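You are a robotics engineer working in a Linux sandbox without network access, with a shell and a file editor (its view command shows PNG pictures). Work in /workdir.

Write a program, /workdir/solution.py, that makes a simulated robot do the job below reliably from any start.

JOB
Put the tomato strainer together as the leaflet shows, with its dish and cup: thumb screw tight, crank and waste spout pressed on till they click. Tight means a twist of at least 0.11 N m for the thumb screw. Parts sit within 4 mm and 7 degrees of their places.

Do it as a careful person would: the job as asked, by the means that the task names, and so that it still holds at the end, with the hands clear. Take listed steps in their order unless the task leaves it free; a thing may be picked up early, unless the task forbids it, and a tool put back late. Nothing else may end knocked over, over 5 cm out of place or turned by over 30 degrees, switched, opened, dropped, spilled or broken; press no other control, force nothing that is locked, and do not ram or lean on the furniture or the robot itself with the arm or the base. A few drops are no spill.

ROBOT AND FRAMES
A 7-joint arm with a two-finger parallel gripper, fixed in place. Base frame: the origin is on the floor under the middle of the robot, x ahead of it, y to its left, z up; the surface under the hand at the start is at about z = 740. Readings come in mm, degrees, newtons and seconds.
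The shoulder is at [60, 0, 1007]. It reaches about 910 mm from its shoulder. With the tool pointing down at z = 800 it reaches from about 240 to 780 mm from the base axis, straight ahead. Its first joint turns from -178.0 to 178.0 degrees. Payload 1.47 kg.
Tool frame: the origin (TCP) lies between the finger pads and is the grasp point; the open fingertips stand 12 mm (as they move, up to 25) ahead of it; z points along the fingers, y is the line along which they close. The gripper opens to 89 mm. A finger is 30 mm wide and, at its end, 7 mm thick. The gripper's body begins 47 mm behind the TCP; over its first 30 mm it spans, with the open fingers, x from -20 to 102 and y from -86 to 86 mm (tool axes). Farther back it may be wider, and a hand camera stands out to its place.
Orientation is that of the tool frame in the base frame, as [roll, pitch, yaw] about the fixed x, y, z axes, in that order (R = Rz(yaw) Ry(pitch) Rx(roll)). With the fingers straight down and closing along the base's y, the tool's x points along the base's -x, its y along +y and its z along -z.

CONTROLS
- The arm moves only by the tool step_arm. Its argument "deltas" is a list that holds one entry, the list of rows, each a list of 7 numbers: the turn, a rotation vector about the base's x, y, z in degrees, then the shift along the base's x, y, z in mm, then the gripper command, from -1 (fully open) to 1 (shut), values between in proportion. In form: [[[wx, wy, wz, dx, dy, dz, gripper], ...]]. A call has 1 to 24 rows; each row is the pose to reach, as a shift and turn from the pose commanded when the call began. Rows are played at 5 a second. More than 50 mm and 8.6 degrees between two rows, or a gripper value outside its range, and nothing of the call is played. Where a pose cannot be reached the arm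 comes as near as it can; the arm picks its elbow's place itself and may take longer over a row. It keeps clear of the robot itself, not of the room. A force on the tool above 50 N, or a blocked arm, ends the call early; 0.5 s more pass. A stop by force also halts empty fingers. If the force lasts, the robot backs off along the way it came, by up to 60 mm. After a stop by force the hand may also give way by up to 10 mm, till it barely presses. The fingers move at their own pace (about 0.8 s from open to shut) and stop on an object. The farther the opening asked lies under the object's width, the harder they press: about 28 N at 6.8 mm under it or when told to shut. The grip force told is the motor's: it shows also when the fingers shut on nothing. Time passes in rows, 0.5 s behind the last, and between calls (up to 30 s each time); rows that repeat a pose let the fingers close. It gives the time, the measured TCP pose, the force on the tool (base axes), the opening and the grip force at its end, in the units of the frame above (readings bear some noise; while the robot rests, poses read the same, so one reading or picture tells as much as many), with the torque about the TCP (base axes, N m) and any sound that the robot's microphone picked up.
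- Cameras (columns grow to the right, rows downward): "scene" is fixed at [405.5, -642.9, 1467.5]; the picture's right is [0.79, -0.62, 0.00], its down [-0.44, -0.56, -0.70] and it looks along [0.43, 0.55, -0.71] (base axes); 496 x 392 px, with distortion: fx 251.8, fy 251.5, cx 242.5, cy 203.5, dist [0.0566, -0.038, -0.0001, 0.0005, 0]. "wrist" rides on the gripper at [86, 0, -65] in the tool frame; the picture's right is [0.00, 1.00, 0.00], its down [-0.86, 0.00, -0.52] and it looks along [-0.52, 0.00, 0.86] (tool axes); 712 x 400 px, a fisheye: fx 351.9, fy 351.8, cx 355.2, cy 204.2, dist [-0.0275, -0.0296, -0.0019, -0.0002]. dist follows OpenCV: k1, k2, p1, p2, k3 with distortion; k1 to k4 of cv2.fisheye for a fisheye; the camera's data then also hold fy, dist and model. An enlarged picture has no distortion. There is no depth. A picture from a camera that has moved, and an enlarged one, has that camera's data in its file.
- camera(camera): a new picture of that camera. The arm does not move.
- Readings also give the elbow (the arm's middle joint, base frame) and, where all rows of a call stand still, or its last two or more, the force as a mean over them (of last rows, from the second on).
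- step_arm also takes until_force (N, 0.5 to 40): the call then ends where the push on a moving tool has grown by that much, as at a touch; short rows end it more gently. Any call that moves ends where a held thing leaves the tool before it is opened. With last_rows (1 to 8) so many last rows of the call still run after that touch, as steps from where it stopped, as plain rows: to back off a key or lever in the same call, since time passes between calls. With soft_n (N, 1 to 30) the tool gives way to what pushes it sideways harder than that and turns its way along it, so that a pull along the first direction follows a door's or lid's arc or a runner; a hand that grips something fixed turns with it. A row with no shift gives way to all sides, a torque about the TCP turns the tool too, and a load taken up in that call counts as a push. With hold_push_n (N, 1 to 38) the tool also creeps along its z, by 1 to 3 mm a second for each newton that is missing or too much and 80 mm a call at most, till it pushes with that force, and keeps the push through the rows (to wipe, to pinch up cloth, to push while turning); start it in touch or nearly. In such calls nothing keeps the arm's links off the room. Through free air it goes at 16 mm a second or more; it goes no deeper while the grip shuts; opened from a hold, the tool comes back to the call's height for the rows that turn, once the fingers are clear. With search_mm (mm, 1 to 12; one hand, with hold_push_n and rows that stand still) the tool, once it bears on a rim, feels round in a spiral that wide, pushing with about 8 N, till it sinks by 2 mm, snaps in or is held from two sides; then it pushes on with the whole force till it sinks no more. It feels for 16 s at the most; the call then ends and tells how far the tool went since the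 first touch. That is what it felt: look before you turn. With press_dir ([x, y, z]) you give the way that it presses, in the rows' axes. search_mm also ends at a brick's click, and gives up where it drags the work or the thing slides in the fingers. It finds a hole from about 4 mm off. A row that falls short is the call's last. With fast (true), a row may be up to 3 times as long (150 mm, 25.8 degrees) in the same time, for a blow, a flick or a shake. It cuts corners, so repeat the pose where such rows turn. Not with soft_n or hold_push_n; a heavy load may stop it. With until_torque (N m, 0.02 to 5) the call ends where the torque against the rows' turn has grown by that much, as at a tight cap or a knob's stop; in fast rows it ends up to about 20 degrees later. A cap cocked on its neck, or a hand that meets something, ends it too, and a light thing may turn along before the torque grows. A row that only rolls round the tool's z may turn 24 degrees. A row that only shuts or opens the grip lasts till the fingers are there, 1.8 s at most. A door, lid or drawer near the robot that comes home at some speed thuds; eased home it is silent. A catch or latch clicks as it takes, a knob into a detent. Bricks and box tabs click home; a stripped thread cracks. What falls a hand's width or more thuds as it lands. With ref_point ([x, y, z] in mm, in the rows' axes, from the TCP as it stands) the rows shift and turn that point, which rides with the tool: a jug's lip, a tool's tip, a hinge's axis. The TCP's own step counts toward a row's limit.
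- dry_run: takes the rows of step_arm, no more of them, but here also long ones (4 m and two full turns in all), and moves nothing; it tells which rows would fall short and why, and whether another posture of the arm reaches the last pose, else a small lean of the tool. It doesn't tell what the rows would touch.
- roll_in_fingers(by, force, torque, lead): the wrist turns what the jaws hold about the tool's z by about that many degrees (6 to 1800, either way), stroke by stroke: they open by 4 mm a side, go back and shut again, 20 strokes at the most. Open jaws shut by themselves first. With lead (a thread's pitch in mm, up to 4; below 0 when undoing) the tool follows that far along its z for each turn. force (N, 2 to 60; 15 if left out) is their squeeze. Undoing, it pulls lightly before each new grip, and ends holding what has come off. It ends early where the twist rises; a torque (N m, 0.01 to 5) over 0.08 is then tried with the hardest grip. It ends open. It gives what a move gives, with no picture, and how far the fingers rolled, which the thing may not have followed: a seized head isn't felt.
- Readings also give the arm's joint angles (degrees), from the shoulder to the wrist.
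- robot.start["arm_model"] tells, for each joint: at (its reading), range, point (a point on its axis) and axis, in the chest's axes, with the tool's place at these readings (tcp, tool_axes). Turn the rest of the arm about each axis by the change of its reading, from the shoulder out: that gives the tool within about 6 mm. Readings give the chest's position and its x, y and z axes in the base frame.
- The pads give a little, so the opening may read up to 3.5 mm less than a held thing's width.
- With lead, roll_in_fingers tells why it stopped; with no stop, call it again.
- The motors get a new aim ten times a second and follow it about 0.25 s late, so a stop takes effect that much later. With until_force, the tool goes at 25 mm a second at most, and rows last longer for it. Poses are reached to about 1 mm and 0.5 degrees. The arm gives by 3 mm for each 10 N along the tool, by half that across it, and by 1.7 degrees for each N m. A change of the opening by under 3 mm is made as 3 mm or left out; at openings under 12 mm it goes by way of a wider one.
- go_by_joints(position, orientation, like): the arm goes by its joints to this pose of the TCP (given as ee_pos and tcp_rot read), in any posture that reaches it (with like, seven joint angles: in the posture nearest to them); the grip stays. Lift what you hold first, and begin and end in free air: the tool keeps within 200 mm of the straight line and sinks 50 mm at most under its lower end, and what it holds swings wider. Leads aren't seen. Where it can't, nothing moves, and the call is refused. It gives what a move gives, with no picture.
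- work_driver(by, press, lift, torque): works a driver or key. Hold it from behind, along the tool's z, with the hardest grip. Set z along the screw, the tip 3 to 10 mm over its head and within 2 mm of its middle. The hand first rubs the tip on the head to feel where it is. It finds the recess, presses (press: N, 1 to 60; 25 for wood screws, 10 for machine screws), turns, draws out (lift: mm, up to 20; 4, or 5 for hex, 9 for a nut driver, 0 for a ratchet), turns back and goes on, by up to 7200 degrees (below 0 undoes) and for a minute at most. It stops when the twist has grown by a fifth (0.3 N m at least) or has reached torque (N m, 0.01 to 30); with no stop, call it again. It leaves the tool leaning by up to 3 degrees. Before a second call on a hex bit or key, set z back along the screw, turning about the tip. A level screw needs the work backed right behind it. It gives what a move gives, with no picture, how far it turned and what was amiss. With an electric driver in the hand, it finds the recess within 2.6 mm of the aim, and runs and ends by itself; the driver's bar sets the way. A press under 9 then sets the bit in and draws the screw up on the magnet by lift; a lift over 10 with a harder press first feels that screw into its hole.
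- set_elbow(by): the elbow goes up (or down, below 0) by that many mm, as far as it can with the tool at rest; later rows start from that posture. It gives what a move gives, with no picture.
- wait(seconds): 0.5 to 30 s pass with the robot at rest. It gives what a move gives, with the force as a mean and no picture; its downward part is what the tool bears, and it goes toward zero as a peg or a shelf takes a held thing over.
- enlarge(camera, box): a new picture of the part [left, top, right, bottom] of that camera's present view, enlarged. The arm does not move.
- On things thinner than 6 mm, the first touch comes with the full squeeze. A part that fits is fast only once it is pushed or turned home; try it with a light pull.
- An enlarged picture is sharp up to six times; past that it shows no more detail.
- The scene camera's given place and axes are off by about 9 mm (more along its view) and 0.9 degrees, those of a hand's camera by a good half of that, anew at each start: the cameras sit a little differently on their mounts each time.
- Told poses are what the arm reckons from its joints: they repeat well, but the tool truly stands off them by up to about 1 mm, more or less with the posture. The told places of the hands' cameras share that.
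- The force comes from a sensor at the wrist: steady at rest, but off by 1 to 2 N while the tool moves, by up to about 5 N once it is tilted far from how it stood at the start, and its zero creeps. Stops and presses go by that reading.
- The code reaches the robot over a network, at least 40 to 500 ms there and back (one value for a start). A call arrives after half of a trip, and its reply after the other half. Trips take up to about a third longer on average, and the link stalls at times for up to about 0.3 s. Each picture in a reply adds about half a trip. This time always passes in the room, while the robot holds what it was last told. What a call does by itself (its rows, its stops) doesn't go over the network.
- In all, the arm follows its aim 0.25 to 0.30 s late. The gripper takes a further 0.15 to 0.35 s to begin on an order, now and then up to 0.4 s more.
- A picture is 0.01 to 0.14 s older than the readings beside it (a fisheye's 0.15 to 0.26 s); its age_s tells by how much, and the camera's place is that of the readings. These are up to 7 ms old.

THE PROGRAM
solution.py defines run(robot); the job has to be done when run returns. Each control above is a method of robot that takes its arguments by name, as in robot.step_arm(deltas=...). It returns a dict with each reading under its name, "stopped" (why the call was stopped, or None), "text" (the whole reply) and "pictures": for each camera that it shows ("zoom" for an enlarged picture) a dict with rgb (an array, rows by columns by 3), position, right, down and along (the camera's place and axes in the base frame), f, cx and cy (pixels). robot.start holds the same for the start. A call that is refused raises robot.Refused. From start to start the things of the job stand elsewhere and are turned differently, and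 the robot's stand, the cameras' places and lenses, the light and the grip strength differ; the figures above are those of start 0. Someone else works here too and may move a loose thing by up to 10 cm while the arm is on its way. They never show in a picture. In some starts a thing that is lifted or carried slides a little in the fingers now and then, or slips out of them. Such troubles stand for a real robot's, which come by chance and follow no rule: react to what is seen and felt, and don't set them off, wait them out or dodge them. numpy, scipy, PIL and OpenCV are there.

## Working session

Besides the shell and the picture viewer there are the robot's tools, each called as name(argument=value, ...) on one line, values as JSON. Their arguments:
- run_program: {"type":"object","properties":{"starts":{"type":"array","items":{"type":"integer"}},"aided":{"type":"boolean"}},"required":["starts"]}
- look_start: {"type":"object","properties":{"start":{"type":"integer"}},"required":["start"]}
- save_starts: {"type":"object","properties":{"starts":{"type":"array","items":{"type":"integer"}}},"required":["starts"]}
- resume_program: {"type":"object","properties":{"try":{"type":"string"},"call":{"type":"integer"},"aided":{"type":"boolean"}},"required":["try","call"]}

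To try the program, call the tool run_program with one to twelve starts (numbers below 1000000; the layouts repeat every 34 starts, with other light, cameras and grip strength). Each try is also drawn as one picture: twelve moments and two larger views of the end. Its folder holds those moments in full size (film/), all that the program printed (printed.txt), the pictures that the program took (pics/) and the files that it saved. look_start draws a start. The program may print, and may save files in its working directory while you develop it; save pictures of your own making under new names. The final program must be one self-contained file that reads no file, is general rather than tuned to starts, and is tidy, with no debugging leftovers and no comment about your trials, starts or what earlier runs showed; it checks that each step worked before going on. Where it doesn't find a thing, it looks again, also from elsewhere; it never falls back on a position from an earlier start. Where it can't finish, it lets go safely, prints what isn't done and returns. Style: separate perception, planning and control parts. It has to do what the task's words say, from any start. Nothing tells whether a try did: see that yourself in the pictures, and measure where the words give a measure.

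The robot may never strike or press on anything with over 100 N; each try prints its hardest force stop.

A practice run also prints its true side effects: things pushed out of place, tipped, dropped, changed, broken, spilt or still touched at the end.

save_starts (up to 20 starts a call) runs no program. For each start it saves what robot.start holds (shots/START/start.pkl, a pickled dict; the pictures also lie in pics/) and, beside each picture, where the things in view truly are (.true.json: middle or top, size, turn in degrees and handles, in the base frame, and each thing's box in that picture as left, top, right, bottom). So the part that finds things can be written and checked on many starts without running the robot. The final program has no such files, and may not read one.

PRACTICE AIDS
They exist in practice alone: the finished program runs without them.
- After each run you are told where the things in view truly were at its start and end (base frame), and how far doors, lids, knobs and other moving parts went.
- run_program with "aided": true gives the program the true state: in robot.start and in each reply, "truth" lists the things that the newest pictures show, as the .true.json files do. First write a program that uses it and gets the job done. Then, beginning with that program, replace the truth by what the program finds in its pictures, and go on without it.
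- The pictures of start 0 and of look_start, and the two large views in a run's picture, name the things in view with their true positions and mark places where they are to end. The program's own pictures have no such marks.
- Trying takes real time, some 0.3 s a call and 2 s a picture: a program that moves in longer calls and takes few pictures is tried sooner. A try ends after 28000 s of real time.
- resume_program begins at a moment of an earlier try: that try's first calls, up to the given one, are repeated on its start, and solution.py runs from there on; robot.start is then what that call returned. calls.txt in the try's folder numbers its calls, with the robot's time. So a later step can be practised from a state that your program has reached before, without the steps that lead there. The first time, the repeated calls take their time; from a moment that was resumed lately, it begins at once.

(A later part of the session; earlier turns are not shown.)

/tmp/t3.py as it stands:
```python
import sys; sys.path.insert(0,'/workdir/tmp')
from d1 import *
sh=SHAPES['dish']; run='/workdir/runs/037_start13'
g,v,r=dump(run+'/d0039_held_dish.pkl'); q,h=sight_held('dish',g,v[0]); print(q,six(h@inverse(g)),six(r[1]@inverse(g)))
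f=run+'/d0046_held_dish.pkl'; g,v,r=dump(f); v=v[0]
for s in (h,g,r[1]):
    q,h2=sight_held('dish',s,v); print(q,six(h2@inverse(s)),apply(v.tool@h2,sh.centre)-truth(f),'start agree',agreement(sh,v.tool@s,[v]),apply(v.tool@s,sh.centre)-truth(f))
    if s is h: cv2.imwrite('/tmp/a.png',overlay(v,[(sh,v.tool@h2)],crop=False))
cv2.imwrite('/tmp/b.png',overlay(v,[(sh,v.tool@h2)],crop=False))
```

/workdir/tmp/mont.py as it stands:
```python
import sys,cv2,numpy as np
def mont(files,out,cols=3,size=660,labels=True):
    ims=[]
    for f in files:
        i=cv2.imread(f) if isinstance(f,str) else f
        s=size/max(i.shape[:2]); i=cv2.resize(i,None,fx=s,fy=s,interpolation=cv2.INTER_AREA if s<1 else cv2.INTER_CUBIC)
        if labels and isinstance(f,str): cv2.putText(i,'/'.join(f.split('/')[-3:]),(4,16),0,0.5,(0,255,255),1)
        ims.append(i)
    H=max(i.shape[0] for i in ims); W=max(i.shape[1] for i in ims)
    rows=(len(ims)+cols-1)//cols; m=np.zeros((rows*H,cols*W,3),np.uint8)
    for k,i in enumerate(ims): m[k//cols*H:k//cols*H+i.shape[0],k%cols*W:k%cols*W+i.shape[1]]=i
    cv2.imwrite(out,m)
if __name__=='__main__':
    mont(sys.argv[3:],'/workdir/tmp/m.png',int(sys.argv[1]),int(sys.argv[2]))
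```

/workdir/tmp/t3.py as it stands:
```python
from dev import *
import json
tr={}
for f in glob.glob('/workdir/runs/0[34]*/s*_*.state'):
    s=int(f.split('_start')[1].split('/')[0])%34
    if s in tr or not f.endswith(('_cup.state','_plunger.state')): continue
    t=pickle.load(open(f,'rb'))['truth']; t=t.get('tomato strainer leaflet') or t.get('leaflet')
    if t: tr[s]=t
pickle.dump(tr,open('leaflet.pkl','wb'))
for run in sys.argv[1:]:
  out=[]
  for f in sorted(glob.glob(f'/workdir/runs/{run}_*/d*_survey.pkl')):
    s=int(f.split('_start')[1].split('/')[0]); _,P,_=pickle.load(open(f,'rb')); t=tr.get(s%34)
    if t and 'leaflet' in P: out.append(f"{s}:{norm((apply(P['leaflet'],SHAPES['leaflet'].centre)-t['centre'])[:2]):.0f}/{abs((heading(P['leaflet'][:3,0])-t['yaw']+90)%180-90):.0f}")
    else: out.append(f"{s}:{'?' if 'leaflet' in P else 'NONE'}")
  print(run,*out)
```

run_program(starts=[56,59,61,55,109,119,31,64], aided=true)

```text
start 56: the program ran to its end; ended at 50 s after 33 calls; force stops 0; side effects: none; picture: runs/050_start56/film.png
truly, at the start (base frame, mm): pulp dish middle [691.0, -155.0, 761.0], turned -7.0 degrees; skins cup middle [583.0, -217.0, 766.0], turned -43.0 degrees; strainer auger middle [440.0, 144.0, 787.0], turned -96.0 degrees; strainer screen middle [417.0, -68.0, 786.0], turned -96.0 degrees; shaft bushing middle [457.0, 301.0, 786.0], turned -96.0 degrees; strainer hopper middle [625.0, 509.0, 784.0], turned 170.0 degrees; strainer plunger middle [560.0, 401.0, 804.0], turned -76.0 degrees; thumb screw middle [652.0, 351.0, 752.0], turned -106.0 degrees; strainer crank middle [475.0, 408.0, 751.0], turned -180.0 degrees; waste spout middle [403.0, -193.0, 786.0], turned -123.0 degrees; drying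 rest middle [429.0, 48.0, 763.0], turned -96.0 degrees
truly, at the end (base frame, mm): pulp dish middle [691.0, -155.0, 761.0], turned -7.0 degrees; skins cup middle [583.0, -217.0, 766.0], turned -43.0 degrees; strainer auger middle [440.0, 144.0, 787.0], turned -96.0 degrees; strainer screen middle [417.0, -68.0, 786.0], turned -96.0 degrees; shaft bushing middle [457.0, 301.0, 786.0], turned -96.0 degrees; strainer hopper middle [625.0, 509.0, 784.0], turned 170.0 degrees; strainer plunger middle [560.0, 401.0, 804.0], turned -76.0 degrees; thumb screw middle [652.0, 351.0, 752.0], turned -106.0 degrees; strainer crank middle [475.0, 408.0, 751.0], turned -180.0 degrees; waste spout middle [403.0, -193.0, 786.0], turned -123.0 degrees; drying rest middle [429.0, 48.0, 763.0], turned -96.0 degrees; tomato strainer leaflet middle [876.0, -107.0, 873.0], turned -88.0 degrees

start 59: the program ran to its end; ended at 52 s after 33 calls; force stops 0; side effects: none; picture: runs/050_start59/film.png
truly, at the start (base frame, mm): pulp dish middle [634.0, -263.0, 761.0], turned 72.0 degrees; skins cup middle [615.0, -144.0, 766.0], turned -133.0 degrees; strainer auger middle [431.0, 108.0, 787.0], turned -95.0 degrees; strainer screen middle [413.0, -104.0, 786.0], turned -95.0 degrees; shaft bushing middle [445.0, 266.0, 786.0], turned -95.0 degrees; strainer hopper middle [794.0, 413.0, 784.0], turned -21.0 degrees; strainer plunger middle [540.0, 563.0, 804.0], turned -13.0 degrees; thumb screw middle [471.0, 431.0, 752.0], turned 5.0 degrees; strainer crank middle [573.0, 411.0, 751.0], turned -163.0 degrees; waste spout middle [402.0, -229.0, 786.0], turned -121.0 degrees; drying rest middle [423.0, 13.0, 763.0], turned -95.0 degrees
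truly, at the end (base frame, mm): pulp dish middle [634.0, -263.0, 761.0], turned 72.0 degrees; skins cup middle [615.0, -144.0, 766.0], turned -133.0 degrees; strainer auger middle [431.0, 108.0, 787.0], turned -95.0 degrees; strainer screen middle [413.0, -104.0, 786.0], turned -95.0 degrees; shaft bushing middle [445.0, 266.0, 786.0], turned -95.0 degrees; strainer hopper middle [794.0, 413.0, 784.0], turned -21.0 degrees; strainer plunger middle [540.0, 563.0, 804.0], turned -13.0 degrees; thumb screw middle [471.0, 431.0, 752.0], turned 5.0 degrees; strainer crank middle [573.0, 411.0, 751.0], turned -163.0 degrees; waste spout middle [402.0, -229.0, 786.0], turned -121.0 degrees; drying rest middle [423.0, 13.0, 763.0], turned -95.0 degrees

start 61: the program ran to its end; ended at 50 s after 33 calls; force stops 0; side effects: none; picture: runs/050_start61/film.png
truly, at the start (base frame, mm): pulp dish middle [751.0, -160.0, 761.0], turned 153.0 degrees; skins cup middle [829.0, 171.0, 766.0], turned -162.0 degrees; strainer auger middle [536.0, 39.0, 787.0], turned -88.0 degrees; strainer screen middle [544.0, -175.0, 786.0], turned -88.0 degrees; shaft bushing middle [531.0, 196.0, 786.0], turned -88.0 degrees; strainer hopper middle [777.0, 322.0, 784.0], turned 158.0 degrees; strainer plunger middle [612.0, 341.0, 804.0], turned 99.0 degrees; thumb screw middle [597.0, 504.0, 752.0], turned -63.0 degrees; strainer crank middle [524.0, 374.0, 751.0], turned -172.0 degrees; waste spout middle [548.0, -300.0, 786.0], turned -114.0 degrees; peg block middle [500.0, 522.0, 752.0], turned -90.0 degrees
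truly, at the end (base frame, mm): pulp dish middle [751.0, -160.0, 761.0], turned 153.0 degrees; skins cup middle [829.0, 171.0, 766.0], turned -162.0 degrees; strainer auger middle [536.0, 39.0, 787.0], turned -88.0 degrees; strainer screen middle [544.0, -175.0, 786.0], turned -88.0 degrees; shaft bushing middle [531.0, 196.0, 786.0], turned -88.0 degrees; strainer hopper middle [777.0, 322.0, 784.0], turned 158.0 degrees; strainer plunger middle [612.0, 341.0, 804.0], turned 99.0 degrees; thumb screw middle [597.0, 504.0, 752.0], turned -63.0 degrees; strainer crank middle [524.0, 374.0, 751.0], turned -172.0 degrees; waste spout middle [548.0, -300.0, 786.0], turned -114.0 degrees; drying rest middle [540.0, -57.0, 763.0], turned -88.0 degrees

start 55: the program ran to its end; ended at 54 s after 34 calls; force stops 0; side effects: none; picture: runs/050_start55/film.png
truly, at the start (base frame, mm): pulp dish middle [606.0, -243.0, 761.0], turned 155.0 degrees; skins cup middle [625.0, -107.0, 766.0], turned -52.0 degrees; strainer auger middle [394.0, 45.0, 787.0], turned -90.0 degrees; strainer screen middle [396.0, -168.0, 786.0], turned -90.0 degrees; shaft bushing middle [394.0, 203.0, 786.0], turned -90.0 degrees; strainer hopper middle [764.0, 354.0, 784.0], turned -5.0 degrees; strainer plunger middle [488.0, 417.0, 804.0], turned 110.0 degrees; thumb screw middle [463.0, 613.0, 752.0], turned 75.0 degrees; strainer crank middle [394.0, 317.0, 751.0], turned -173.0 degrees; waste spout middle [396.0, -293.0, 786.0], turned -116.0 degrees; drying rest middle [395.0, -51.0, 763.0], turned -90.0 degrees; tomato strainer leaflet middle [824.0, -97.0, 873.0], turned -98.0 degrees
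truly, at the end (base frame, mm): pulp dish middle [606.0, -243.0, 761.0], turned 155.0 degrees; skins cup middle [625.0, -107.0, 766.0], turned -52.0 degrees; strainer auger middle [394.0, 45.0, 787.0], turned -90.0 degrees; strainer screen middle [396.0, -168.0, 786.0], turned -90.0 degrees; shaft bushing middle [394.0, 203.0, 786.0], turned -90.0 degrees; strainer hopper middle [764.0, 354.0, 784.0], turned -5.0 degrees; strainer plunger middle [488.0, 417.0, 804.0], turned 110.0 degrees; thumb screw middle [463.0, 613.0, 752.0], turned 75.0 degrees; strainer crank middle [394.0, 317.0, 751.0], turned -173.0 degrees; waste spout middle [396.0, -293.0, 786.0], turned -116.0 degrees; drying rest middle [395.0, -51.0, 763.0], turned -90.0 degrees; tomato strainer leaflet middle [824.0, -97.0, 873.0], turned -98.0 degrees

start 109: the program ran to its end; ended at 46 s after 33 calls; force stops 0; side effects: none; picture: runs/050_start109/film.png
truly, at the start (base frame, mm): pulp dish middle [647.0, -261.0, 761.0], turned -136.0 degrees; skins cup middle [527.0, -444.0, 766.0], turned 66.0 degrees; strainer auger middle [480.0, -1.0, 787.0], turned -89.0 degrees; strainer screen middle [483.0, -214.0, 786.0], turned -89.0 degrees; shaft bushing middle [478.0, 157.0, 786.0], turned -90.0 degrees; strainer hopper middle [764.0, 126.0, 784.0], turned 18.0 degrees; strainer plunger middle [666.0, 270.0, 804.0], turned -69.0 degrees; thumb screw middle [646.0, 412.0, 752.0], turned -148.0 degrees; strainer crank middle [489.0, 292.0, 751.0], turned 161.0 degrees; waste spout middle [484.0, -339.0, 786.0], turned -116.0 degrees; drying rest middle [481.0, -97.0, 763.0], turned -89.0 degrees
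truly, at the end (base frame, mm): pulp dish middle [647.0, -261.0, 761.0], turned -136.0 degrees; skins cup middle [527.0, -444.0, 766.0], turned 66.0 degrees; strainer auger middle [480.0, -1.0, 787.0], turned -89.0 degrees; strainer screen middle [483.0, -214.0, 786.0], turned -89.0 degrees; shaft bushing middle [478.0, 157.0, 786.0], turned -90.0 degrees; strainer hopper middle [764.0, 126.0, 784.0], turned 18.0 degrees; strainer plunger middle [666.0, 270.0, 804.0], turned -69.0 degrees; thumb screw middle [646.0, 412.0, 752.0], turned -148.0 degrees; strainer crank middle [489.0, 292.0, 751.0], turned 161.0 degrees; waste spout middle [484.0, -339.0, 786.0], turned -116.0 degrees; drying rest middle [481.0, -97.0, 763.0], turned -89.0 degrees

start 119: the program ran to its end; ended at 57 s after 33 calls; force stops 0; side effects: none; picture: runs/050_start119/film.png
truly, at the start (base frame, mm): pulp dish middle [621.0, -132.0, 761.0], turned -9.0 degrees; skins cup middle [684.0, -322.0, 766.0], turned -80.0 degrees; strainer auger middle [493.0, 42.0, 787.0], turned -87.0 degrees; strainer screen middle [506.0, -171.0, 786.0], turned -86.0 degrees; shaft bushing middle [483.0, 200.0, 786.0], turned -87.0 degrees; strainer hopper middle [813.0, 412.0, 784.0], turned 72.0 degrees; strainer plunger middle [464.0, 424.0, 804.0], turned -141.0 degrees; thumb screw middle [644.0, 339.0, 752.0], turned 149.0 degrees; strainer crank middle [511.0, 313.0, 751.0], turned 172.0 degrees; waste spout middle [514.0, -296.0, 786.0], turned -113.0 degrees; drying rest middle [499.0, -54.0, 763.0], turned -86.0 degrees
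truly, at the end (base frame, mm): pulp dish middle [621.0, -132.0, 761.0], turned -9.0 degrees; skins cup middle [684.0, -322.0, 766.0], turned -80.0 degrees; strainer auger middle [493.0, 42.0, 787.0], turned -87.0 degrees; strainer screen middle [506.0, -171.0, 786.0], turned -86.0 degrees; shaft bushing middle [483.0, 200.0, 786.0], turned -87.0 degrees; strainer hopper middle [813.0, 412.0, 784.0], turned 72.0 degrees; strainer plunger middle [464.0, 424.0, 804.0], turned -141.0 degrees; thumb screw middle [644.0, 339.0, 752.0], turned 149.0 degrees; strainer crank middle [511.0, 313.0, 751.0], turned 172.0 degrees; waste spout middle [514.0, -296.0, 786.0], turned -113.0 degrees; drying rest middle [499.0, -54.0, 763.0], turned -86.0 degrees

start 31: the program ran to its end; ended at 59 s after 33 calls; force stops 0; side effects: none; picture: runs/050_start31/film.png
truly, at the start (base frame, mm): pulp dish middle [651.0, -304.0, 761.0], turned -80.0 degrees; skins cup middle [530.0, -208.0, 766.0], turned -91.0 degrees; strainer auger middle [428.0, -39.0, 787.0], turned -86.0 degrees; strainer screen middle [443.0, -252.0, 786.0], turned -86.0 degrees; shaft bushing middle [416.0, 118.0, 786.0], turned -86.0 degrees; strainer hopper middle [648.0, 317.0, 784.0], turned -136.0 degrees; strainer plunger middle [511.0, 581.0, 804.0], turned -9.0 degrees; thumb screw middle [592.0, 460.0, 752.0], turned -87.0 degrees; strainer crank middle [485.0, 294.0, 751.0], turned -164.0 degrees; waste spout middle [452.0, -377.0, 786.0], turned -112.0 degrees; drying rest middle [435.0, -135.0, 763.0], turned -86.0 degrees
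truly, at the end (base frame, mm): pulp dish middle [651.0, -304.0, 761.0], turned -80.0 degrees; skins cup middle [530.0, -208.0, 766.0], turned -91.0 degrees; strainer auger middle [428.0, -39.0, 787.0], turned -86.0 degrees; strainer screen middle [443.0, -252.0, 786.0], turned -86.0 degrees; shaft bushing middle [416.0, 118.0, 786.0], turned -86.0 degrees; strainer hopper middle [648.0, 317.0, 784.0], turned -136.0 degrees; strainer plunger middle [511.0, 581.0, 804.0], turned -9.0 degrees; thumb screw middle [592.0, 460.0, 752.0], turned -87.0 degrees; strainer crank middle [485.0, 294.0, 751.0], turned -164.0 degrees; waste spout middle [452.0, -377.0, 786.0], turned -112.0 degrees; drying rest middle [435.0, -135.0, 763.0], turned -86.0 degrees

start 64: the program ran to its end; ended at 57 s after 35 calls; force stops 0; side effects: none; picture: runs/050_start64/film.png
truly, at the start (base frame, mm): pulp dish middle [351.0, -468.0, 761.0], turned 128.0 degrees; skins cup middle [583.0, -359.0, 766.0], turned 65.0 degrees; strainer auger middle [396.0, -120.0, 787.0], turned -131.0 degrees; strainer screen middle [255.0, -281.0, 786.0], turned -131.0 degrees; shaft bushing middle [500.0, -1.0, 786.0], turned -131.0 degrees; strainer hopper middle [792.0, -67.0, 784.0], turned 153.0 degrees; strainer plunger middle [884.0, 23.0, 804.0], turned 108.0 degrees; thumb screw middle [830.0, 86.0, 752.0], turned -30.0 degrees; strainer crank middle [584.0, 48.0, 751.0], turned 121.0 degrees; waste spout middle [173.0, -375.0, 786.0], turned -158.0 degrees; drying rest middle [332.0, -193.0, 763.0], turned -131.0 degrees
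truly, at the end (base frame, mm): pulp dish middle [351.0, -468.0, 761.0], turned 128.0 degrees; skins cup middle [583.0, -359.0, 766.0], turned 65.0 degrees; strainer auger middle [396.0, -120.0, 787.0], turned -131.0 degrees; strainer screen middle [255.0, -281.0, 786.0], turned -131.0 degrees; shaft bushing middle [500.0, -1.0, 786.0], turned -131.0 degrees; strainer hopper middle [792.0, -67.0, 784.0], turned 153.0 degrees; strainer plunger middle [884.0, 23.0, 804.0], turned 108.0 degrees; thumb screw middle [830.0, 86.0, 752.0], turned -30.0 degrees; strainer crank middle [584.0, 48.0, 751.0], turned 121.0 degrees; waste spout middle [173.0, -375.0, 786.0], turned -158.0 degrees; drying rest middle [332.0, -193.0, 763.0], turned -131.0 degrees; tomato strainer leaflet middle [664.0, -592.0, 873.0], turned -133.0 degrees
```

```bash
cd /workdir/tmp; OMP_NUM_THREADS=1 python3 t3.py 050; grep -h -e spotted -e table ../runs/050_*/log.txt | cut -c10-; python3 mont.py 3 560 ../runs/050_start{56,59,61,109,119,64}/o*_survey0.jpg
```

```text
050 109:5/0 119:6/0 31:2/1 55:3/0 56:5/0 59:4/0 61:5/0 64:5/0
   table [ 411.9 -631.6] [1131.   746.3]
   spotted leaflet:? rest:18 block:1 hopper:2 dish:2 cup:2 auger:1 screen:2 plunger:1 spout:2 crank:2 bushing:2 screw:1
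   table [ 412.6 -533. ] [1130.5  838.2]
   spotted leaflet:? rest:18 block:2 hopper:3 dish:2 cup:2 auger:1 screen:2 plunger:2 spout:2 crank:2 bushing:2 screw:2
   table [ 361.6 -635.3] [1079.2  728.8]
   spotted leaflet:? rest:18 block:1 hopper:2 dish:1 cup:1 auger:1 screen:2 plunger:4 spout:0 crank:1 bushing:1 screw:4
   table [ 311.2 -531.7] [1022.7  831. ]
   spotted leaflet:3 rest:18 block:3 hopper:1 dish:1 cup:1 auger:2 screen:2 plunger:1 spout:3 crank:3 bushing:3 screw:3
   table [ 359.6 -483.8] [1078.7  890.9]
   spotted leaflet:5 rest:21 block:1 hopper:1 dish:0 cup:1 auger:1 screen:1 plunger:2 spout:2 crank:1 bushing:2 screw:1
   table [ 361.7 -485. ] [1076.1  897.5]
   spotted leaflet:? rest:18 block:2 hopper:2 dish:1 cup:2 auger:1 screen:2 plunger:2 spout:1 crank:1 bushing:6 screw:1
   table [ 410.7 -531.7] [1130.6  836. ]
   spotted leaflet:? rest:18 block:3 hopper:2 dish:2 cup:1 auger:1 screen:1 plunger:0 spout:2 crank:2 bushing:2 screw:1
   table [ -71.4 -993.6] [1296.   425.8]
   spotted leaflet:5 rest:18 block:1 hopper:3 dish:1 cup:2 auger:2 screen:1 plunger:1 spout:1 crank:2 bushing:1 screw:1
```

View /workdir/tmp/m.png

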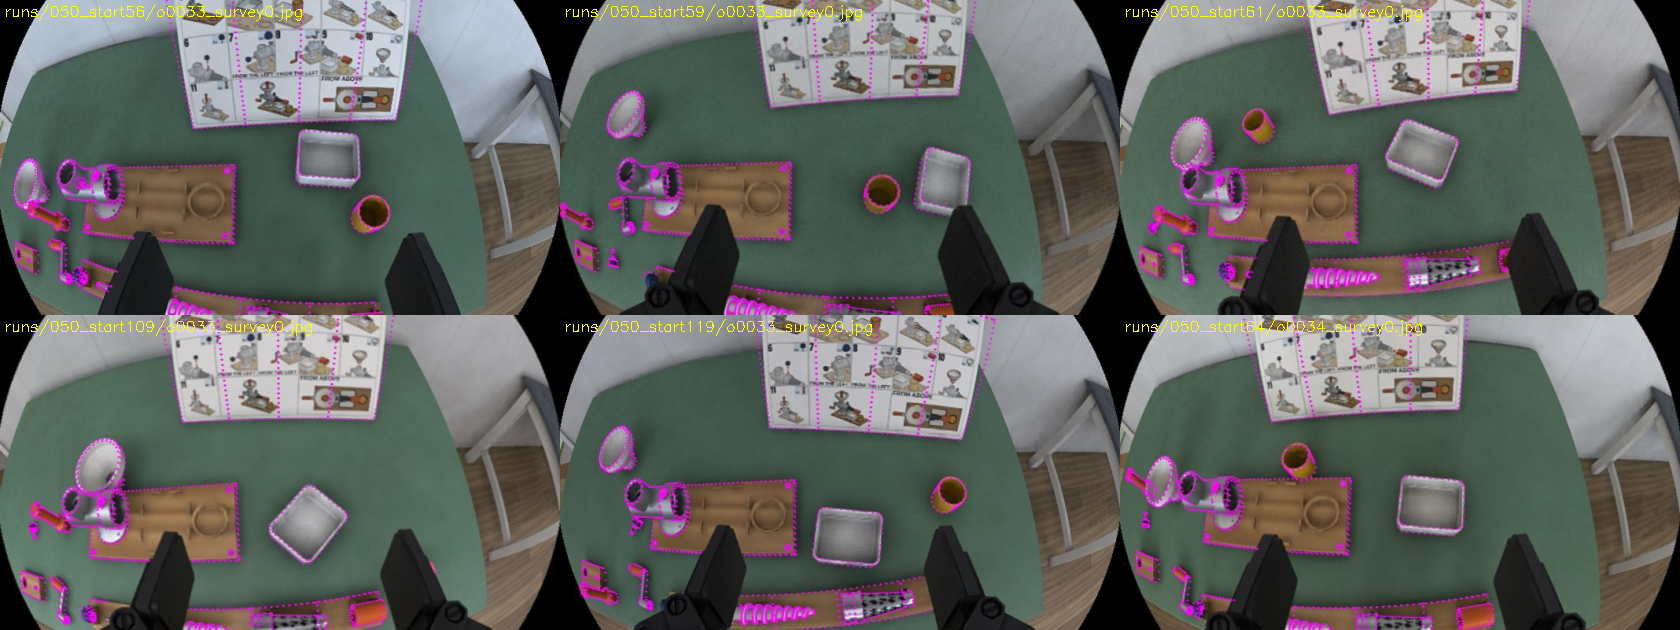

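```bash
cd /workdir && cp -r src src_bak33 && awk 'length>120' src/*.py | head; wc -l src/*.py; cat build.sh; cat tmp/cfg.py; ./build.sh tmp/devlog.py; ls
```

```text
   116 src/00_head.py
   215 src/10_shapes.py
    89 src/15_parts.py
   144 src/17_arm.py
   126 src/18_steps.py
   192 src/20_view.py
   302 src/25_find.py
    61 src/30_paths.py
   101 src/32_room.py
   111 src/33_route.py
   227 src/35_plan.py
    87 src/40_arm.py
    54 src/45_eyes.py
   227 src/50_hand.py
   451 src/60_job.py
  2503 total
#!/bin/bash
# usage: build.sh [extra files appended]
cd /workdir; cat src/*.py "$@" > solution.py; python3 -m py_compile solution.py
STOP_AFTER='survey'
__pycache__
build.sh
pics
runs
shots
solution.py
src
src_bak25
src_bak26
src_bak27
src_bak28
src_bak29
src_bak30
src_bak31
src_bak32
src_bak33
src_old1
start0
tmp
```

run_program(starts=[136,137,138,139,140,141,142,143,144,145,146,147], aided=true)

```text
start 136: the program ran to its end; ended at 811 s after 375 calls; force stops 0; side effects: none; picture: runs/051_start136/film.png
truly, at the start (base frame, mm): pulp dish middle [632.0, -317.0, 761.0], turned -166.0 degrees; skins cup middle [684.0, -180.0, 766.0], turned 142.0 degrees; strainer auger middle [467.0, 24.0, 787.0], turned -84.0 degrees; strainer screen middle [488.0, -189.0, 786.0], turned -84.0 degrees; shaft bushing middle [451.0, 181.0, 786.0], turned -84.0 degrees; strainer hopper middle [690.0, 401.0, 784.0], turned 4.0 degrees; strainer plunger middle [647.0, 278.0, 804.0], turned 173.0 degrees; thumb screw middle [529.0, 582.0, 752.0], turned -28.0 degrees; strainer crank middle [482.0, 343.0, 751.0], turned -173.0 degrees; waste spout middle [500.0, -313.0, 786.0], turned -111.0 degrees; drying rest middle [476.0, -72.0,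 763.0], turned -84.0 degrees
truly, at the end (base frame, mm): pulp dish middle [670.0, 46.0, 775.0], turned -90.0 degrees; skins cup middle [670.0, -41.0, 780.0], turned 89.0 degrees; strainer screen middle [670.0, 63.0, 844.0], turned 170.0 degrees; shaft bushing middle [670.0, 211.0, 844.0], turned 1.0 degrees; strainer hopper middle [670.0, 170.0, 923.0], turned 46.0 degrees; strainer plunger middle [670.0, 170.0, 941.0], turned -171.0 degrees; thumb screw middle [670.0, 107.0, 888.0], turned -63.0 degrees; strainer crank middle [671.0, 258.0, 810.0], turned 177.0 degrees; waste spout middle [670.0, -5.0, 843.0], turned 133.0 degrees; drying rest middle [476.0, -72.0, 763.0], turned -84.0 degrees
The strainer is put together.

start 137: the program ran to its end; ended at 805 s after 364 calls; force stops 0; side effects: none; picture: runs/051_start137/film.png
truly, at the start (base frame, mm): pulp dish middle [576.0, -297.0, 761.0], turned 93.0 degrees; skins cup middle [706.0, -237.0, 766.0], turned 78.0 degrees; strainer auger middle [468.0, 41.0, 787.0], turned -91.0 degrees; strainer screen middle [464.0, -172.0, 786.0], turned -91.0 degrees; shaft bushing middle [470.0, 199.0, 786.0], turned -91.0 degrees; strainer hopper middle [847.0, 288.0, 784.0], turned -150.0 degrees; strainer plunger middle [650.0, 327.0, 804.0], turned -28.0 degrees; thumb screw middle [530.0, 590.0, 752.0], turned 23.0 degrees; strainer crank middle [487.0, 284.0, 751.0], turned -175.0 degrees; waste spout middle [462.0, -297.0, 786.0], turned -117.0 degrees
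truly, at the end (base frame, mm): pulp dish middle [670.0, 45.0, 775.0], turned 90.0 degrees; skins cup middle [670.0, -42.0, 780.0], turned 51.0 degrees; strainer screen middle [670.0, 63.0, 844.0], turned 170.0 degrees; shaft bushing middle [670.0, 211.0, 844.0], turned 173.0 degrees; strainer hopper middle [670.0, 169.0, 923.0], turned -165.0 degrees; strainer plunger middle [670.0, 170.0, 941.0], turned -41.0 degrees; thumb screw middle [670.0, 107.0, 888.0], turned -86.0 degrees; strainer crank middle [670.0, 258.0, 810.0], turned 28.0 degrees; waste spout middle [670.0, -5.0, 844.0], turned 58.0 degrees; drying rest middle [466.0, -55.0, 763.0], turned -91.0 degrees
The strainer is put together.

start 138: the program ran to its end; ended at 739 s after 330 calls; force stops 0; side effects: none; picture: runs/051_start138/film.png
truly, at the start (base frame, mm): pulp dish middle [599.0, -318.0, 761.0], turned 87.0 degrees; skins cup middle [457.0, -328.0, 766.0], turned -38.0 degrees; strainer auger middle [475.0, 138.0, 787.0], turned -92.0 degrees; strainer screen middle [466.0, -75.0, 786.0], turned -92.0 degrees; shaft bushing middle [481.0, 296.0, 786.0], turned -92.0 degrees; strainer hopper middle [739.0, 200.0, 784.0], turned 38.0 degrees; strainer plunger middle [754.0, 434.0, 804.0], turned -58.0 degrees; thumb screw middle [687.0, 327.0, 752.0], turned -67.0 degrees; strainer crank middle [555.0, 432.0, 751.0], turned 179.0 degrees; waste spout middle [461.0, -200.0, 786.0], turned -119.0 degrees; drying rest middle [471.0, 42.0, 763.0], turned -92.0 degrees
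truly, at the end (base frame, mm): pulp dish middle [620.0, 95.0, 775.0], turned 90.0 degrees; skins cup middle [620.0, 8.0, 780.0], turned 40.0 degrees; strainer screen middle [620.0, 113.0, 844.0], turned 11.0 degrees; shaft bushing middle [620.0, 261.0, 844.0], turned 21.0 degrees; strainer hopper middle [621.0, 220.0, 923.0], turned 56.0 degrees; strainer plunger middle [622.0, 221.0, 941.0], turned -97.0 degrees; thumb screw middle [620.0, 157.0, 888.0], turned -88.0 degrees; strainer crank middle [620.0, 308.0, 810.0], turned 175.0 degrees; waste spout middle [621.0, 45.0, 843.0], turned 26.0 degrees; drying rest middle [471.0, 42.0, 763.0], turned -92.0 degrees
The strainer is put together.

start 139: the program ran to its end; ended at 873 s after 368 calls; force stops 0; side effects: none; picture: runs/051_start139/film.png
truly, at the start (base frame, mm): pulp dish middle [537.0, -316.0, 761.0], turned -171.0 degrees; skins cup middle [656.0, 27.0, 766.0], turned -140.0 degrees; strainer auger middle [362.0, 73.0, 787.0], turned -91.0 degrees; strainer screen middle [359.0, -140.0, 786.0], turned -91.0 degrees; shaft bushing middle [364.0, 231.0, 786.0], turned -91.0 degrees; strainer hopper middle [715.0, 408.0, 784.0], turned -155.0 degrees; strainer plunger middle [574.0, 368.0, 804.0], turned -11.0 degrees; thumb screw middle [534.0, 543.0, 752.0], turned -147.0 degrees; strainer crank middle [478.0, 346.0, 751.0], turned -165.0 degrees; waste spout middle [357.0, -265.0, 786.0], turned -117.0 degrees; drying rest middle [360.0, -23.0, 763.0], turned -91.0 degrees
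truly, at the end (base frame, mm): pulp dish middle [521.0, 95.0, 775.0], turned 90.0 degrees; skins cup middle [520.0, 7.0, 780.0], turned 133.0 degrees; strainer screen middle [520.0, 113.0, 844.0], turned 168.0 degrees; shaft bushing middle [520.0, 261.0, 844.0], turned 27.0 degrees; strainer hopper middle [520.0, 220.0, 923.0], turned -166.0 degrees; strainer plunger middle [520.0, 220.0, 941.0], turned 0.0 degrees; thumb screw middle [520.0, 157.0, 888.0], turned -56.0 degrees; strainer crank middle [519.0, 308.0, 810.0], turned 2.0 degrees; waste spout middle [520.0, 45.0, 844.0], turned 178.0 degrees; drying rest middle [361.0, -23.0, 763.0], turned -91.0 degrees
The strainer is put together.

start 140: the program ran to its end; ended at 740 s after 328 calls; force stops 0; side effects: none; picture: runs/051_start140/film.png
truly, at the start (base frame, mm): pulp dish middle [590.0, -169.0, 761.0], turned 41.0 degrees; skins cup middle [770.0, 188.0, 766.0], turned -144.0 degrees; strainer auger middle [453.0, 62.0, 787.0], turned -89.0 degrees; strainer screen middle [458.0, -152.0, 786.0], turned -89.0 degrees; shaft bushing middle [450.0, 220.0, 786.0], turned -89.0 degrees; strainer hopper middle [752.0, 476.0, 784.0], turned -121.0 degrees; strainer plunger middle [451.0, 639.0, 804.0], turned -140.0 degrees; thumb screw middle [583.0, 385.0, 752.0], turned 13.0 degrees; strainer crank middle [463.0, 337.0, 751.0], turned 166.0 degrees; waste spout middle [461.0, -277.0, 786.0], turned -115.0 degrees; drying rest middle [456.0, -34.0, 763.0], turned -89.0 degrees
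truly, at the end (base frame, mm): pulp dish middle [620.0, 96.0, 775.0], turned 90.0 degrees; skins cup middle [620.0, 8.0, 780.0], turned 138.0 degrees; strainer screen middle [620.0, 113.0, 844.0], turned 9.0 degrees; shaft bushing middle [620.0, 261.0, 844.0], turned 1.0 degrees; strainer hopper middle [621.0, 219.0, 923.0], turned -96.0 degrees; strainer plunger middle [620.0, 220.0, 941.0], turned -174.0 degrees; thumb screw middle [620.0, 157.0, 888.0], turned -74.0 degrees; strainer crank middle [621.0, 308.0, 810.0], turned 179.0 degrees; waste spout middle [620.0, 45.0, 843.0], turned 17.0 degrees; drying rest middle [456.0, -34.0, 763.0], turned -89.0 degrees
The strainer is put together.

start 141: the program ran to its end; ended at 803 s after 367 calls; force stops 0; side effects: none; picture: runs/051_start141/film.png
truly, at the start (base frame, mm): pulp dish middle [709.0, -252.0, 761.0], turned -30.0 degrees; skins cup middle [624.0, -59.0, 766.0], turned 152.0 degrees; strainer auger middle [477.0, 160.0, 787.0], turned -91.0 degrees; strainer screen middle [473.0, -54.0, 786.0], turned -91.0 degrees; shaft bushing middle [480.0, 318.0, 786.0], turned -91.0 degrees; strainer hopper middle [761.0, 419.0, 784.0], turned 100.0 degrees; strainer plunger middle [516.0, 456.0, 804.0], turned 168.0 degrees; thumb screw middle [628.0, 539.0, 752.0], turned 173.0 degrees; strainer crank middle [424.0, 422.0, 751.0], turned 161.0 degrees; waste spout middle [470.0, -179.0, 786.0], turned -118.0 degrees; drying rest middle [475.0, 64.0, 763.0], turned -91.0 degrees
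truly, at the end (base frame, mm): pulp dish middle [620.0, 146.0, 775.0], turned -90.0 degrees; skins cup middle [620.0, 57.0, 780.0], turned -87.0 degrees; strainer screen middle [620.0, 163.0, 844.0], turned 169.0 degrees; shaft bushing middle [620.0, 311.0, 844.0], turned 2.0 degrees; strainer hopper middle [620.0, 269.0, 923.0], turned 99.0 degrees; strainer plunger middle [620.0, 269.0, 941.0], turned 158.0 degrees; thumb screw middle [620.0, 207.0, 888.0], turned -84.0 degrees; strainer crank middle [621.0, 358.0, 810.0], turned 176.0 degrees; waste spout middle [621.0, 95.0, 844.0], turned 86.0 degrees; drying rest middle [476.0, 64.0, 763.0], turned -91.0 degrees
The strainer is put together.

start 142: the program ran to its end; ended at 809 s after 389 calls; force stops 0; side effects: none; picture: runs/051_start142/film.png
truly, at the start (base frame, mm): pulp dish middle [575.0, -250.0, 761.0], turned -116.0 degrees; skins cup middle [597.0, -386.0, 766.0], turned 85.0 degrees; strainer auger middle [425.0, 5.0, 787.0], turned -87.0 degrees; strainer screen middle [435.0, -208.0, 786.0], turned -87.0 degrees; shaft bushing middle [418.0, 163.0, 786.0], turned -87.0 degrees; strainer hopper middle [720.0, 319.0, 784.0], turned 116.0 degrees; strainer plunger middle [459.0, 578.0, 804.0], turned 50.0 degrees; thumb screw middle [531.0, 188.0, 752.0], turned 20.0 degrees; strainer crank middle [561.0, 295.0, 751.0], turned 173.0 degrees; waste spout middle [441.0, -333.0, 786.0], turned -114.0 degrees; peg block middle [450.0, 422.0, 752.0], turned -90.0 degrees
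truly, at the end (base frame, mm): pulp dish middle [619.0, -4.0, 775.0], turned -91.0 degrees; skins cup middle [620.0, -93.0, 780.0], turned 87.0 degrees; strainer screen middle [620.0, 13.0, 844.0], turned 157.0 degrees; shaft bushing middle [620.0, 161.0, 844.0], turned 0.0 degrees; strainer hopper middle [620.0, 119.0, 923.0], turned -162.0 degrees; strainer plunger middle [620.0, 120.0, 941.0], turned 9.0 degrees; thumb screw middle [620.0, 57.0, 888.0], turned -74.0 degrees; strainer crank middle [621.0, 208.0, 810.0], turned 179.0 degrees; waste spout middle [620.0, -55.0, 844.0], turned 163.0 degrees; drying rest middle [431.0, -91.0, 763.0], turned -87.0 degrees
Trouble with the crank: the crank slipped out of the fingers
The strainer is put together.

start 143: the program ran to its end; ended at 809 s after 369 calls; force stops 0; side effects: none; picture: runs/051_start143/film.png
truly, at the start (base frame, mm): pulp dish middle [647.0, -261.0, 761.0], turned -136.0 degrees; skins cup middle [527.0, -444.0, 766.0], turned 66.0 degrees; strainer auger middle [480.0, -1.0, 787.0], turned -89.0 degrees; strainer screen middle [483.0, -214.0, 786.0], turned -89.0 degrees; shaft bushing middle [478.0, 157.0, 786.0], turned -90.0 degrees; strainer hopper middle [764.0, 126.0, 784.0], turned 18.0 degrees; strainer plunger middle [666.0, 270.0, 804.0], turned -69.0 degrees; thumb screw middle [646.0, 412.0, 752.0], turned -148.0 degrees; strainer crank middle [489.0, 292.0, 751.0], turned 161.0 degrees; waste spout middle [484.0, -339.0, 786.0], turned -116.0 degrees; drying rest middle [481.0, -97.0, 763.0], turned -89.0 degrees
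truly, at the end (base frame, mm): pulp dish middle [669.0, -5.0, 775.0], turned -90.0 degrees; skins cup middle [670.0, -92.0, 780.0], turned 53.0 degrees; strainer screen middle [670.0, 13.0, 844.0], turned 171.0 degrees; shaft bushing middle [670.0, 161.0, 844.0], turned 0.0 degrees; strainer hopper middle [670.0, 120.0, 923.0], turned 58.0 degrees; strainer plunger middle [670.0, 120.0, 941.0], turned -98.0 degrees; thumb screw middle [670.0, 57.0, 888.0], turned -103.0 degrees; strainer crank middle [671.0, 208.0, 810.0], turned 179.0 degrees; waste spout middle [670.0, -55.0, 844.0], turned 151.0 degrees; drying rest middle [481.0, -97.0, 763.0], turned -89.0 degrees
The strainer is put together.

start 144: the program ran to its end; ended at 863 s after 395 calls; force stops 0; side effects: none; picture: runs/051_start144/film.png
truly, at the start (base frame, mm): pulp dish middle [654.0, -94.0, 761.0], turned 39.0 degrees; skins cup middle [727.0, 122.0, 766.0], turned -71.0 degrees; strainer auger middle [484.0, 165.0, 787.0], turned -88.0 degrees; strainer screen middle [491.0, -48.0, 786.0], turned -88.0 degrees; shaft bushing middle [479.0, 323.0, 786.0], turned -88.0 degrees; strainer hopper middle [762.0, 413.0, 784.0], turned 93.0 degrees; strainer plunger middle [642.0, 470.0, 804.0], turned 180.0 degrees; thumb screw middle [562.0, 648.0, 752.0], turned 144.0 degrees; strainer crank middle [466.0, 425.0, 751.0], turned 170.0 degrees; waste spout middle [496.0, -173.0, 786.0], turned -114.0 degrees; drying rest middle [487.0, 69.0, 763.0], turned -88.0 degrees
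truly, at the end (base frame, mm): pulp dish middle [621.0, 145.0, 775.0], turned -90.0 degrees; skins cup middle [620.0, 57.0, 780.0], turned 5.0 degrees; strainer screen middle [620.0, 163.0, 844.0], turned 167.0 degrees; shaft bushing middle [620.0, 311.0, 844.0], turned 93.0 degrees; strainer hopper middle [620.0, 270.0, 923.0], turned 120.0 degrees; strainer plunger middle [621.0, 270.0, 941.0], turned 167.0 degrees; thumb screw middle [620.0, 207.0, 888.0], turned -120.0 degrees; strainer crank middle [620.0, 358.0, 810.0], turned 145.0 degrees; waste spout middle [620.0, 95.0, 844.0], turned 158.0 degrees; drying rest middle [487.0, 69.0, 763.0], turned -88.0 degrees
Trouble with the screw: the screw is not where it was.
The strainer is put together.

start 145: the program ran to its end; ended at 780 s after 339 calls; force stops 0; side effects: none; picture: runs/051_start145/film.png
truly, at the start (base frame, mm): pulp dish middle [570.0, -246.0, 761.0], turned -171.0 degrees; skins cup middle [566.0, -93.0, 766.0], turned 97.0 degrees; strainer auger middle [387.0, 48.0, 787.0], turned -94.0 degrees; strainer screen middle [371.0, -165.0, 786.0], turned -94.0 degrees; shaft bushing middle [399.0, 205.0, 786.0], turned -94.0 degrees; strainer hopper middle [673.0, 246.0, 784.0], turned 113.0 degrees; strainer plunger middle [525.0, 551.0, 804.0], turned -85.0 degrees; thumb screw middle [551.0, 451.0, 752.0], turned -69.0 degrees; strainer crank middle [508.0, 359.0, 751.0], turned 149.0 degrees; waste spout middle [362.0, -290.0, 786.0], turned -121.0 degrees; drying rest middle [380.0, -48.0, 763.0], turned -94.0 degrees; tomato strainer leaflet middle [803.0, -239.0, 873.0], turned -89.0 degrees
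truly, at the end (base frame, mm): pulp dish middle [570.0, 96.0, 775.0], turned 90.0 degrees; skins cup middle [571.0, 8.0, 780.0], turned 25.0 degrees; strainer screen middle [570.0, 113.0, 844.0], turned 162.0 degrees; shaft bushing middle [570.0, 262.0, 844.0], turned 1.0 degrees; strainer hopper middle [570.0, 220.0, 923.0], turned 82.0 degrees; strainer plunger middle [571.0, 219.0, 941.0], turned -43.0 degrees; thumb screw middle [570.0, 157.0, 888.0], turned -56.0 degrees; strainer crank middle [569.0, 308.0, 810.0], turned 1.0 degrees; waste spout middle [570.0, 45.0, 844.0], turned 20.0 degrees; drying rest middle [381.0, -48.0, 763.0], turned -94.0 degrees
The strainer is put together.

start 146: the program ran to its end; ended at 795 s after 328 calls; force stops 0; side effects: none; picture: runs/051_start146/film.png
truly, at the start (base frame, mm): pulp dish middle [486.0, -431.0, 761.0], turned 163.0 degrees; skins cup middle [507.0, -213.0, 766.0], turned 166.0 degrees; strainer auger middle [360.0, 25.0, 787.0], turned -88.0 degrees; strainer screen middle [367.0, -188.0, 786.0], turned -88.0 degrees; shaft bushing middle [354.0, 183.0, 786.0], turned -88.0 degrees; strainer hopper middle [693.0, 388.0, 784.0], turned -4.0 degrees; strainer plunger middle [569.0, 303.0, 804.0], turned 5.0 degrees; thumb screw middle [498.0, 562.0, 752.0], turned 89.0 degrees; strainer crank middle [393.0, 298.0, 751.0], turned -159.0 degrees; waste spout middle [371.0, -313.0, 786.0], turned -114.0 degrees; drying rest middle [363.0, -71.0, 763.0], turned -88.0 degrees
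truly, at the end (base frame, mm): pulp dish middle [570.0, -5.0, 775.0], turned 90.0 degrees; skins cup middle [570.0, -92.0, 780.0], turned 97.0 degrees; strainer screen middle [570.0, 13.0, 844.0], turned 172.0 degrees; strainer hopper middle [570.0, 120.0, 923.0], turned 51.0 degrees; strainer plunger middle [571.0, 120.0, 941.0], turned -26.0 degrees; thumb screw middle [570.0, 57.0, 888.0], turned -71.0 degrees; strainer crank middle [575.0, 208.0, 810.0], turned 180.0 degrees; waste spout middle [570.0, -55.0, 843.0], turned 122.0 degrees; drying rest middle [363.0, -71.0, 763.0], turned -88.0 degrees
Not done: crank.

start 147: the program ran to its end; ended at 827 s after 353 calls; force stops 0; side effects: none; picture: runs/051_start147/film.png
truly, at the start (base frame, mm): pulp dish middle [639.0, -362.0, 761.0], turned 97.0 degrees; skins cup middle [565.0, -114.0, 766.0], turned 10.0 degrees; strainer auger middle [476.0, -25.0, 787.0], turned -93.0 degrees; strainer screen middle [467.0, -239.0, 786.0], turned -93.0 degrees; shaft bushing middle [484.0, 132.0, 786.0], turned -93.0 degrees; strainer hopper middle [805.0, 356.0, 784.0], turned -56.0 degrees; strainer plunger middle [559.0, 488.0, 804.0], turned -126.0 degrees; thumb screw middle [842.0, 141.0, 752.0], turned 80.0 degrees; strainer crank middle [522.0, 237.0, 751.0], turned -174.0 degrees; waste spout middle [461.0, -364.0, 786.0], turned -119.0 degrees; peg block middle [567.0, 413.0, 752.0], turned -65.0 degrees
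truly, at the end (base frame, mm): pulp dish middle [670.0, -4.0, 775.0], turned 90.0 degrees; skins cup middle [670.0, -92.0, 780.0], turned -50.0 degrees; strainer screen middle [670.0, 13.0, 844.0], turned 170.0 degrees; shaft bushing middle [670.0, 161.0, 844.0], turned 3.0 degrees; strainer hopper middle [671.0, 120.0, 923.0], turned -69.0 degrees; strainer plunger middle [672.0, 121.0, 941.0], turned -158.0 degrees; thumb screw middle [670.0, 57.0, 888.0], turned -98.0 degrees; strainer crank middle [670.0, 208.0, 810.0], turned 163.0 degrees; waste spout middle [670.0, -55.0, 843.0], turned 120.0 degrees; drying rest middle [473.0, -121.0, 763.0], turned -93.0 degrees
The strainer is put together.
```

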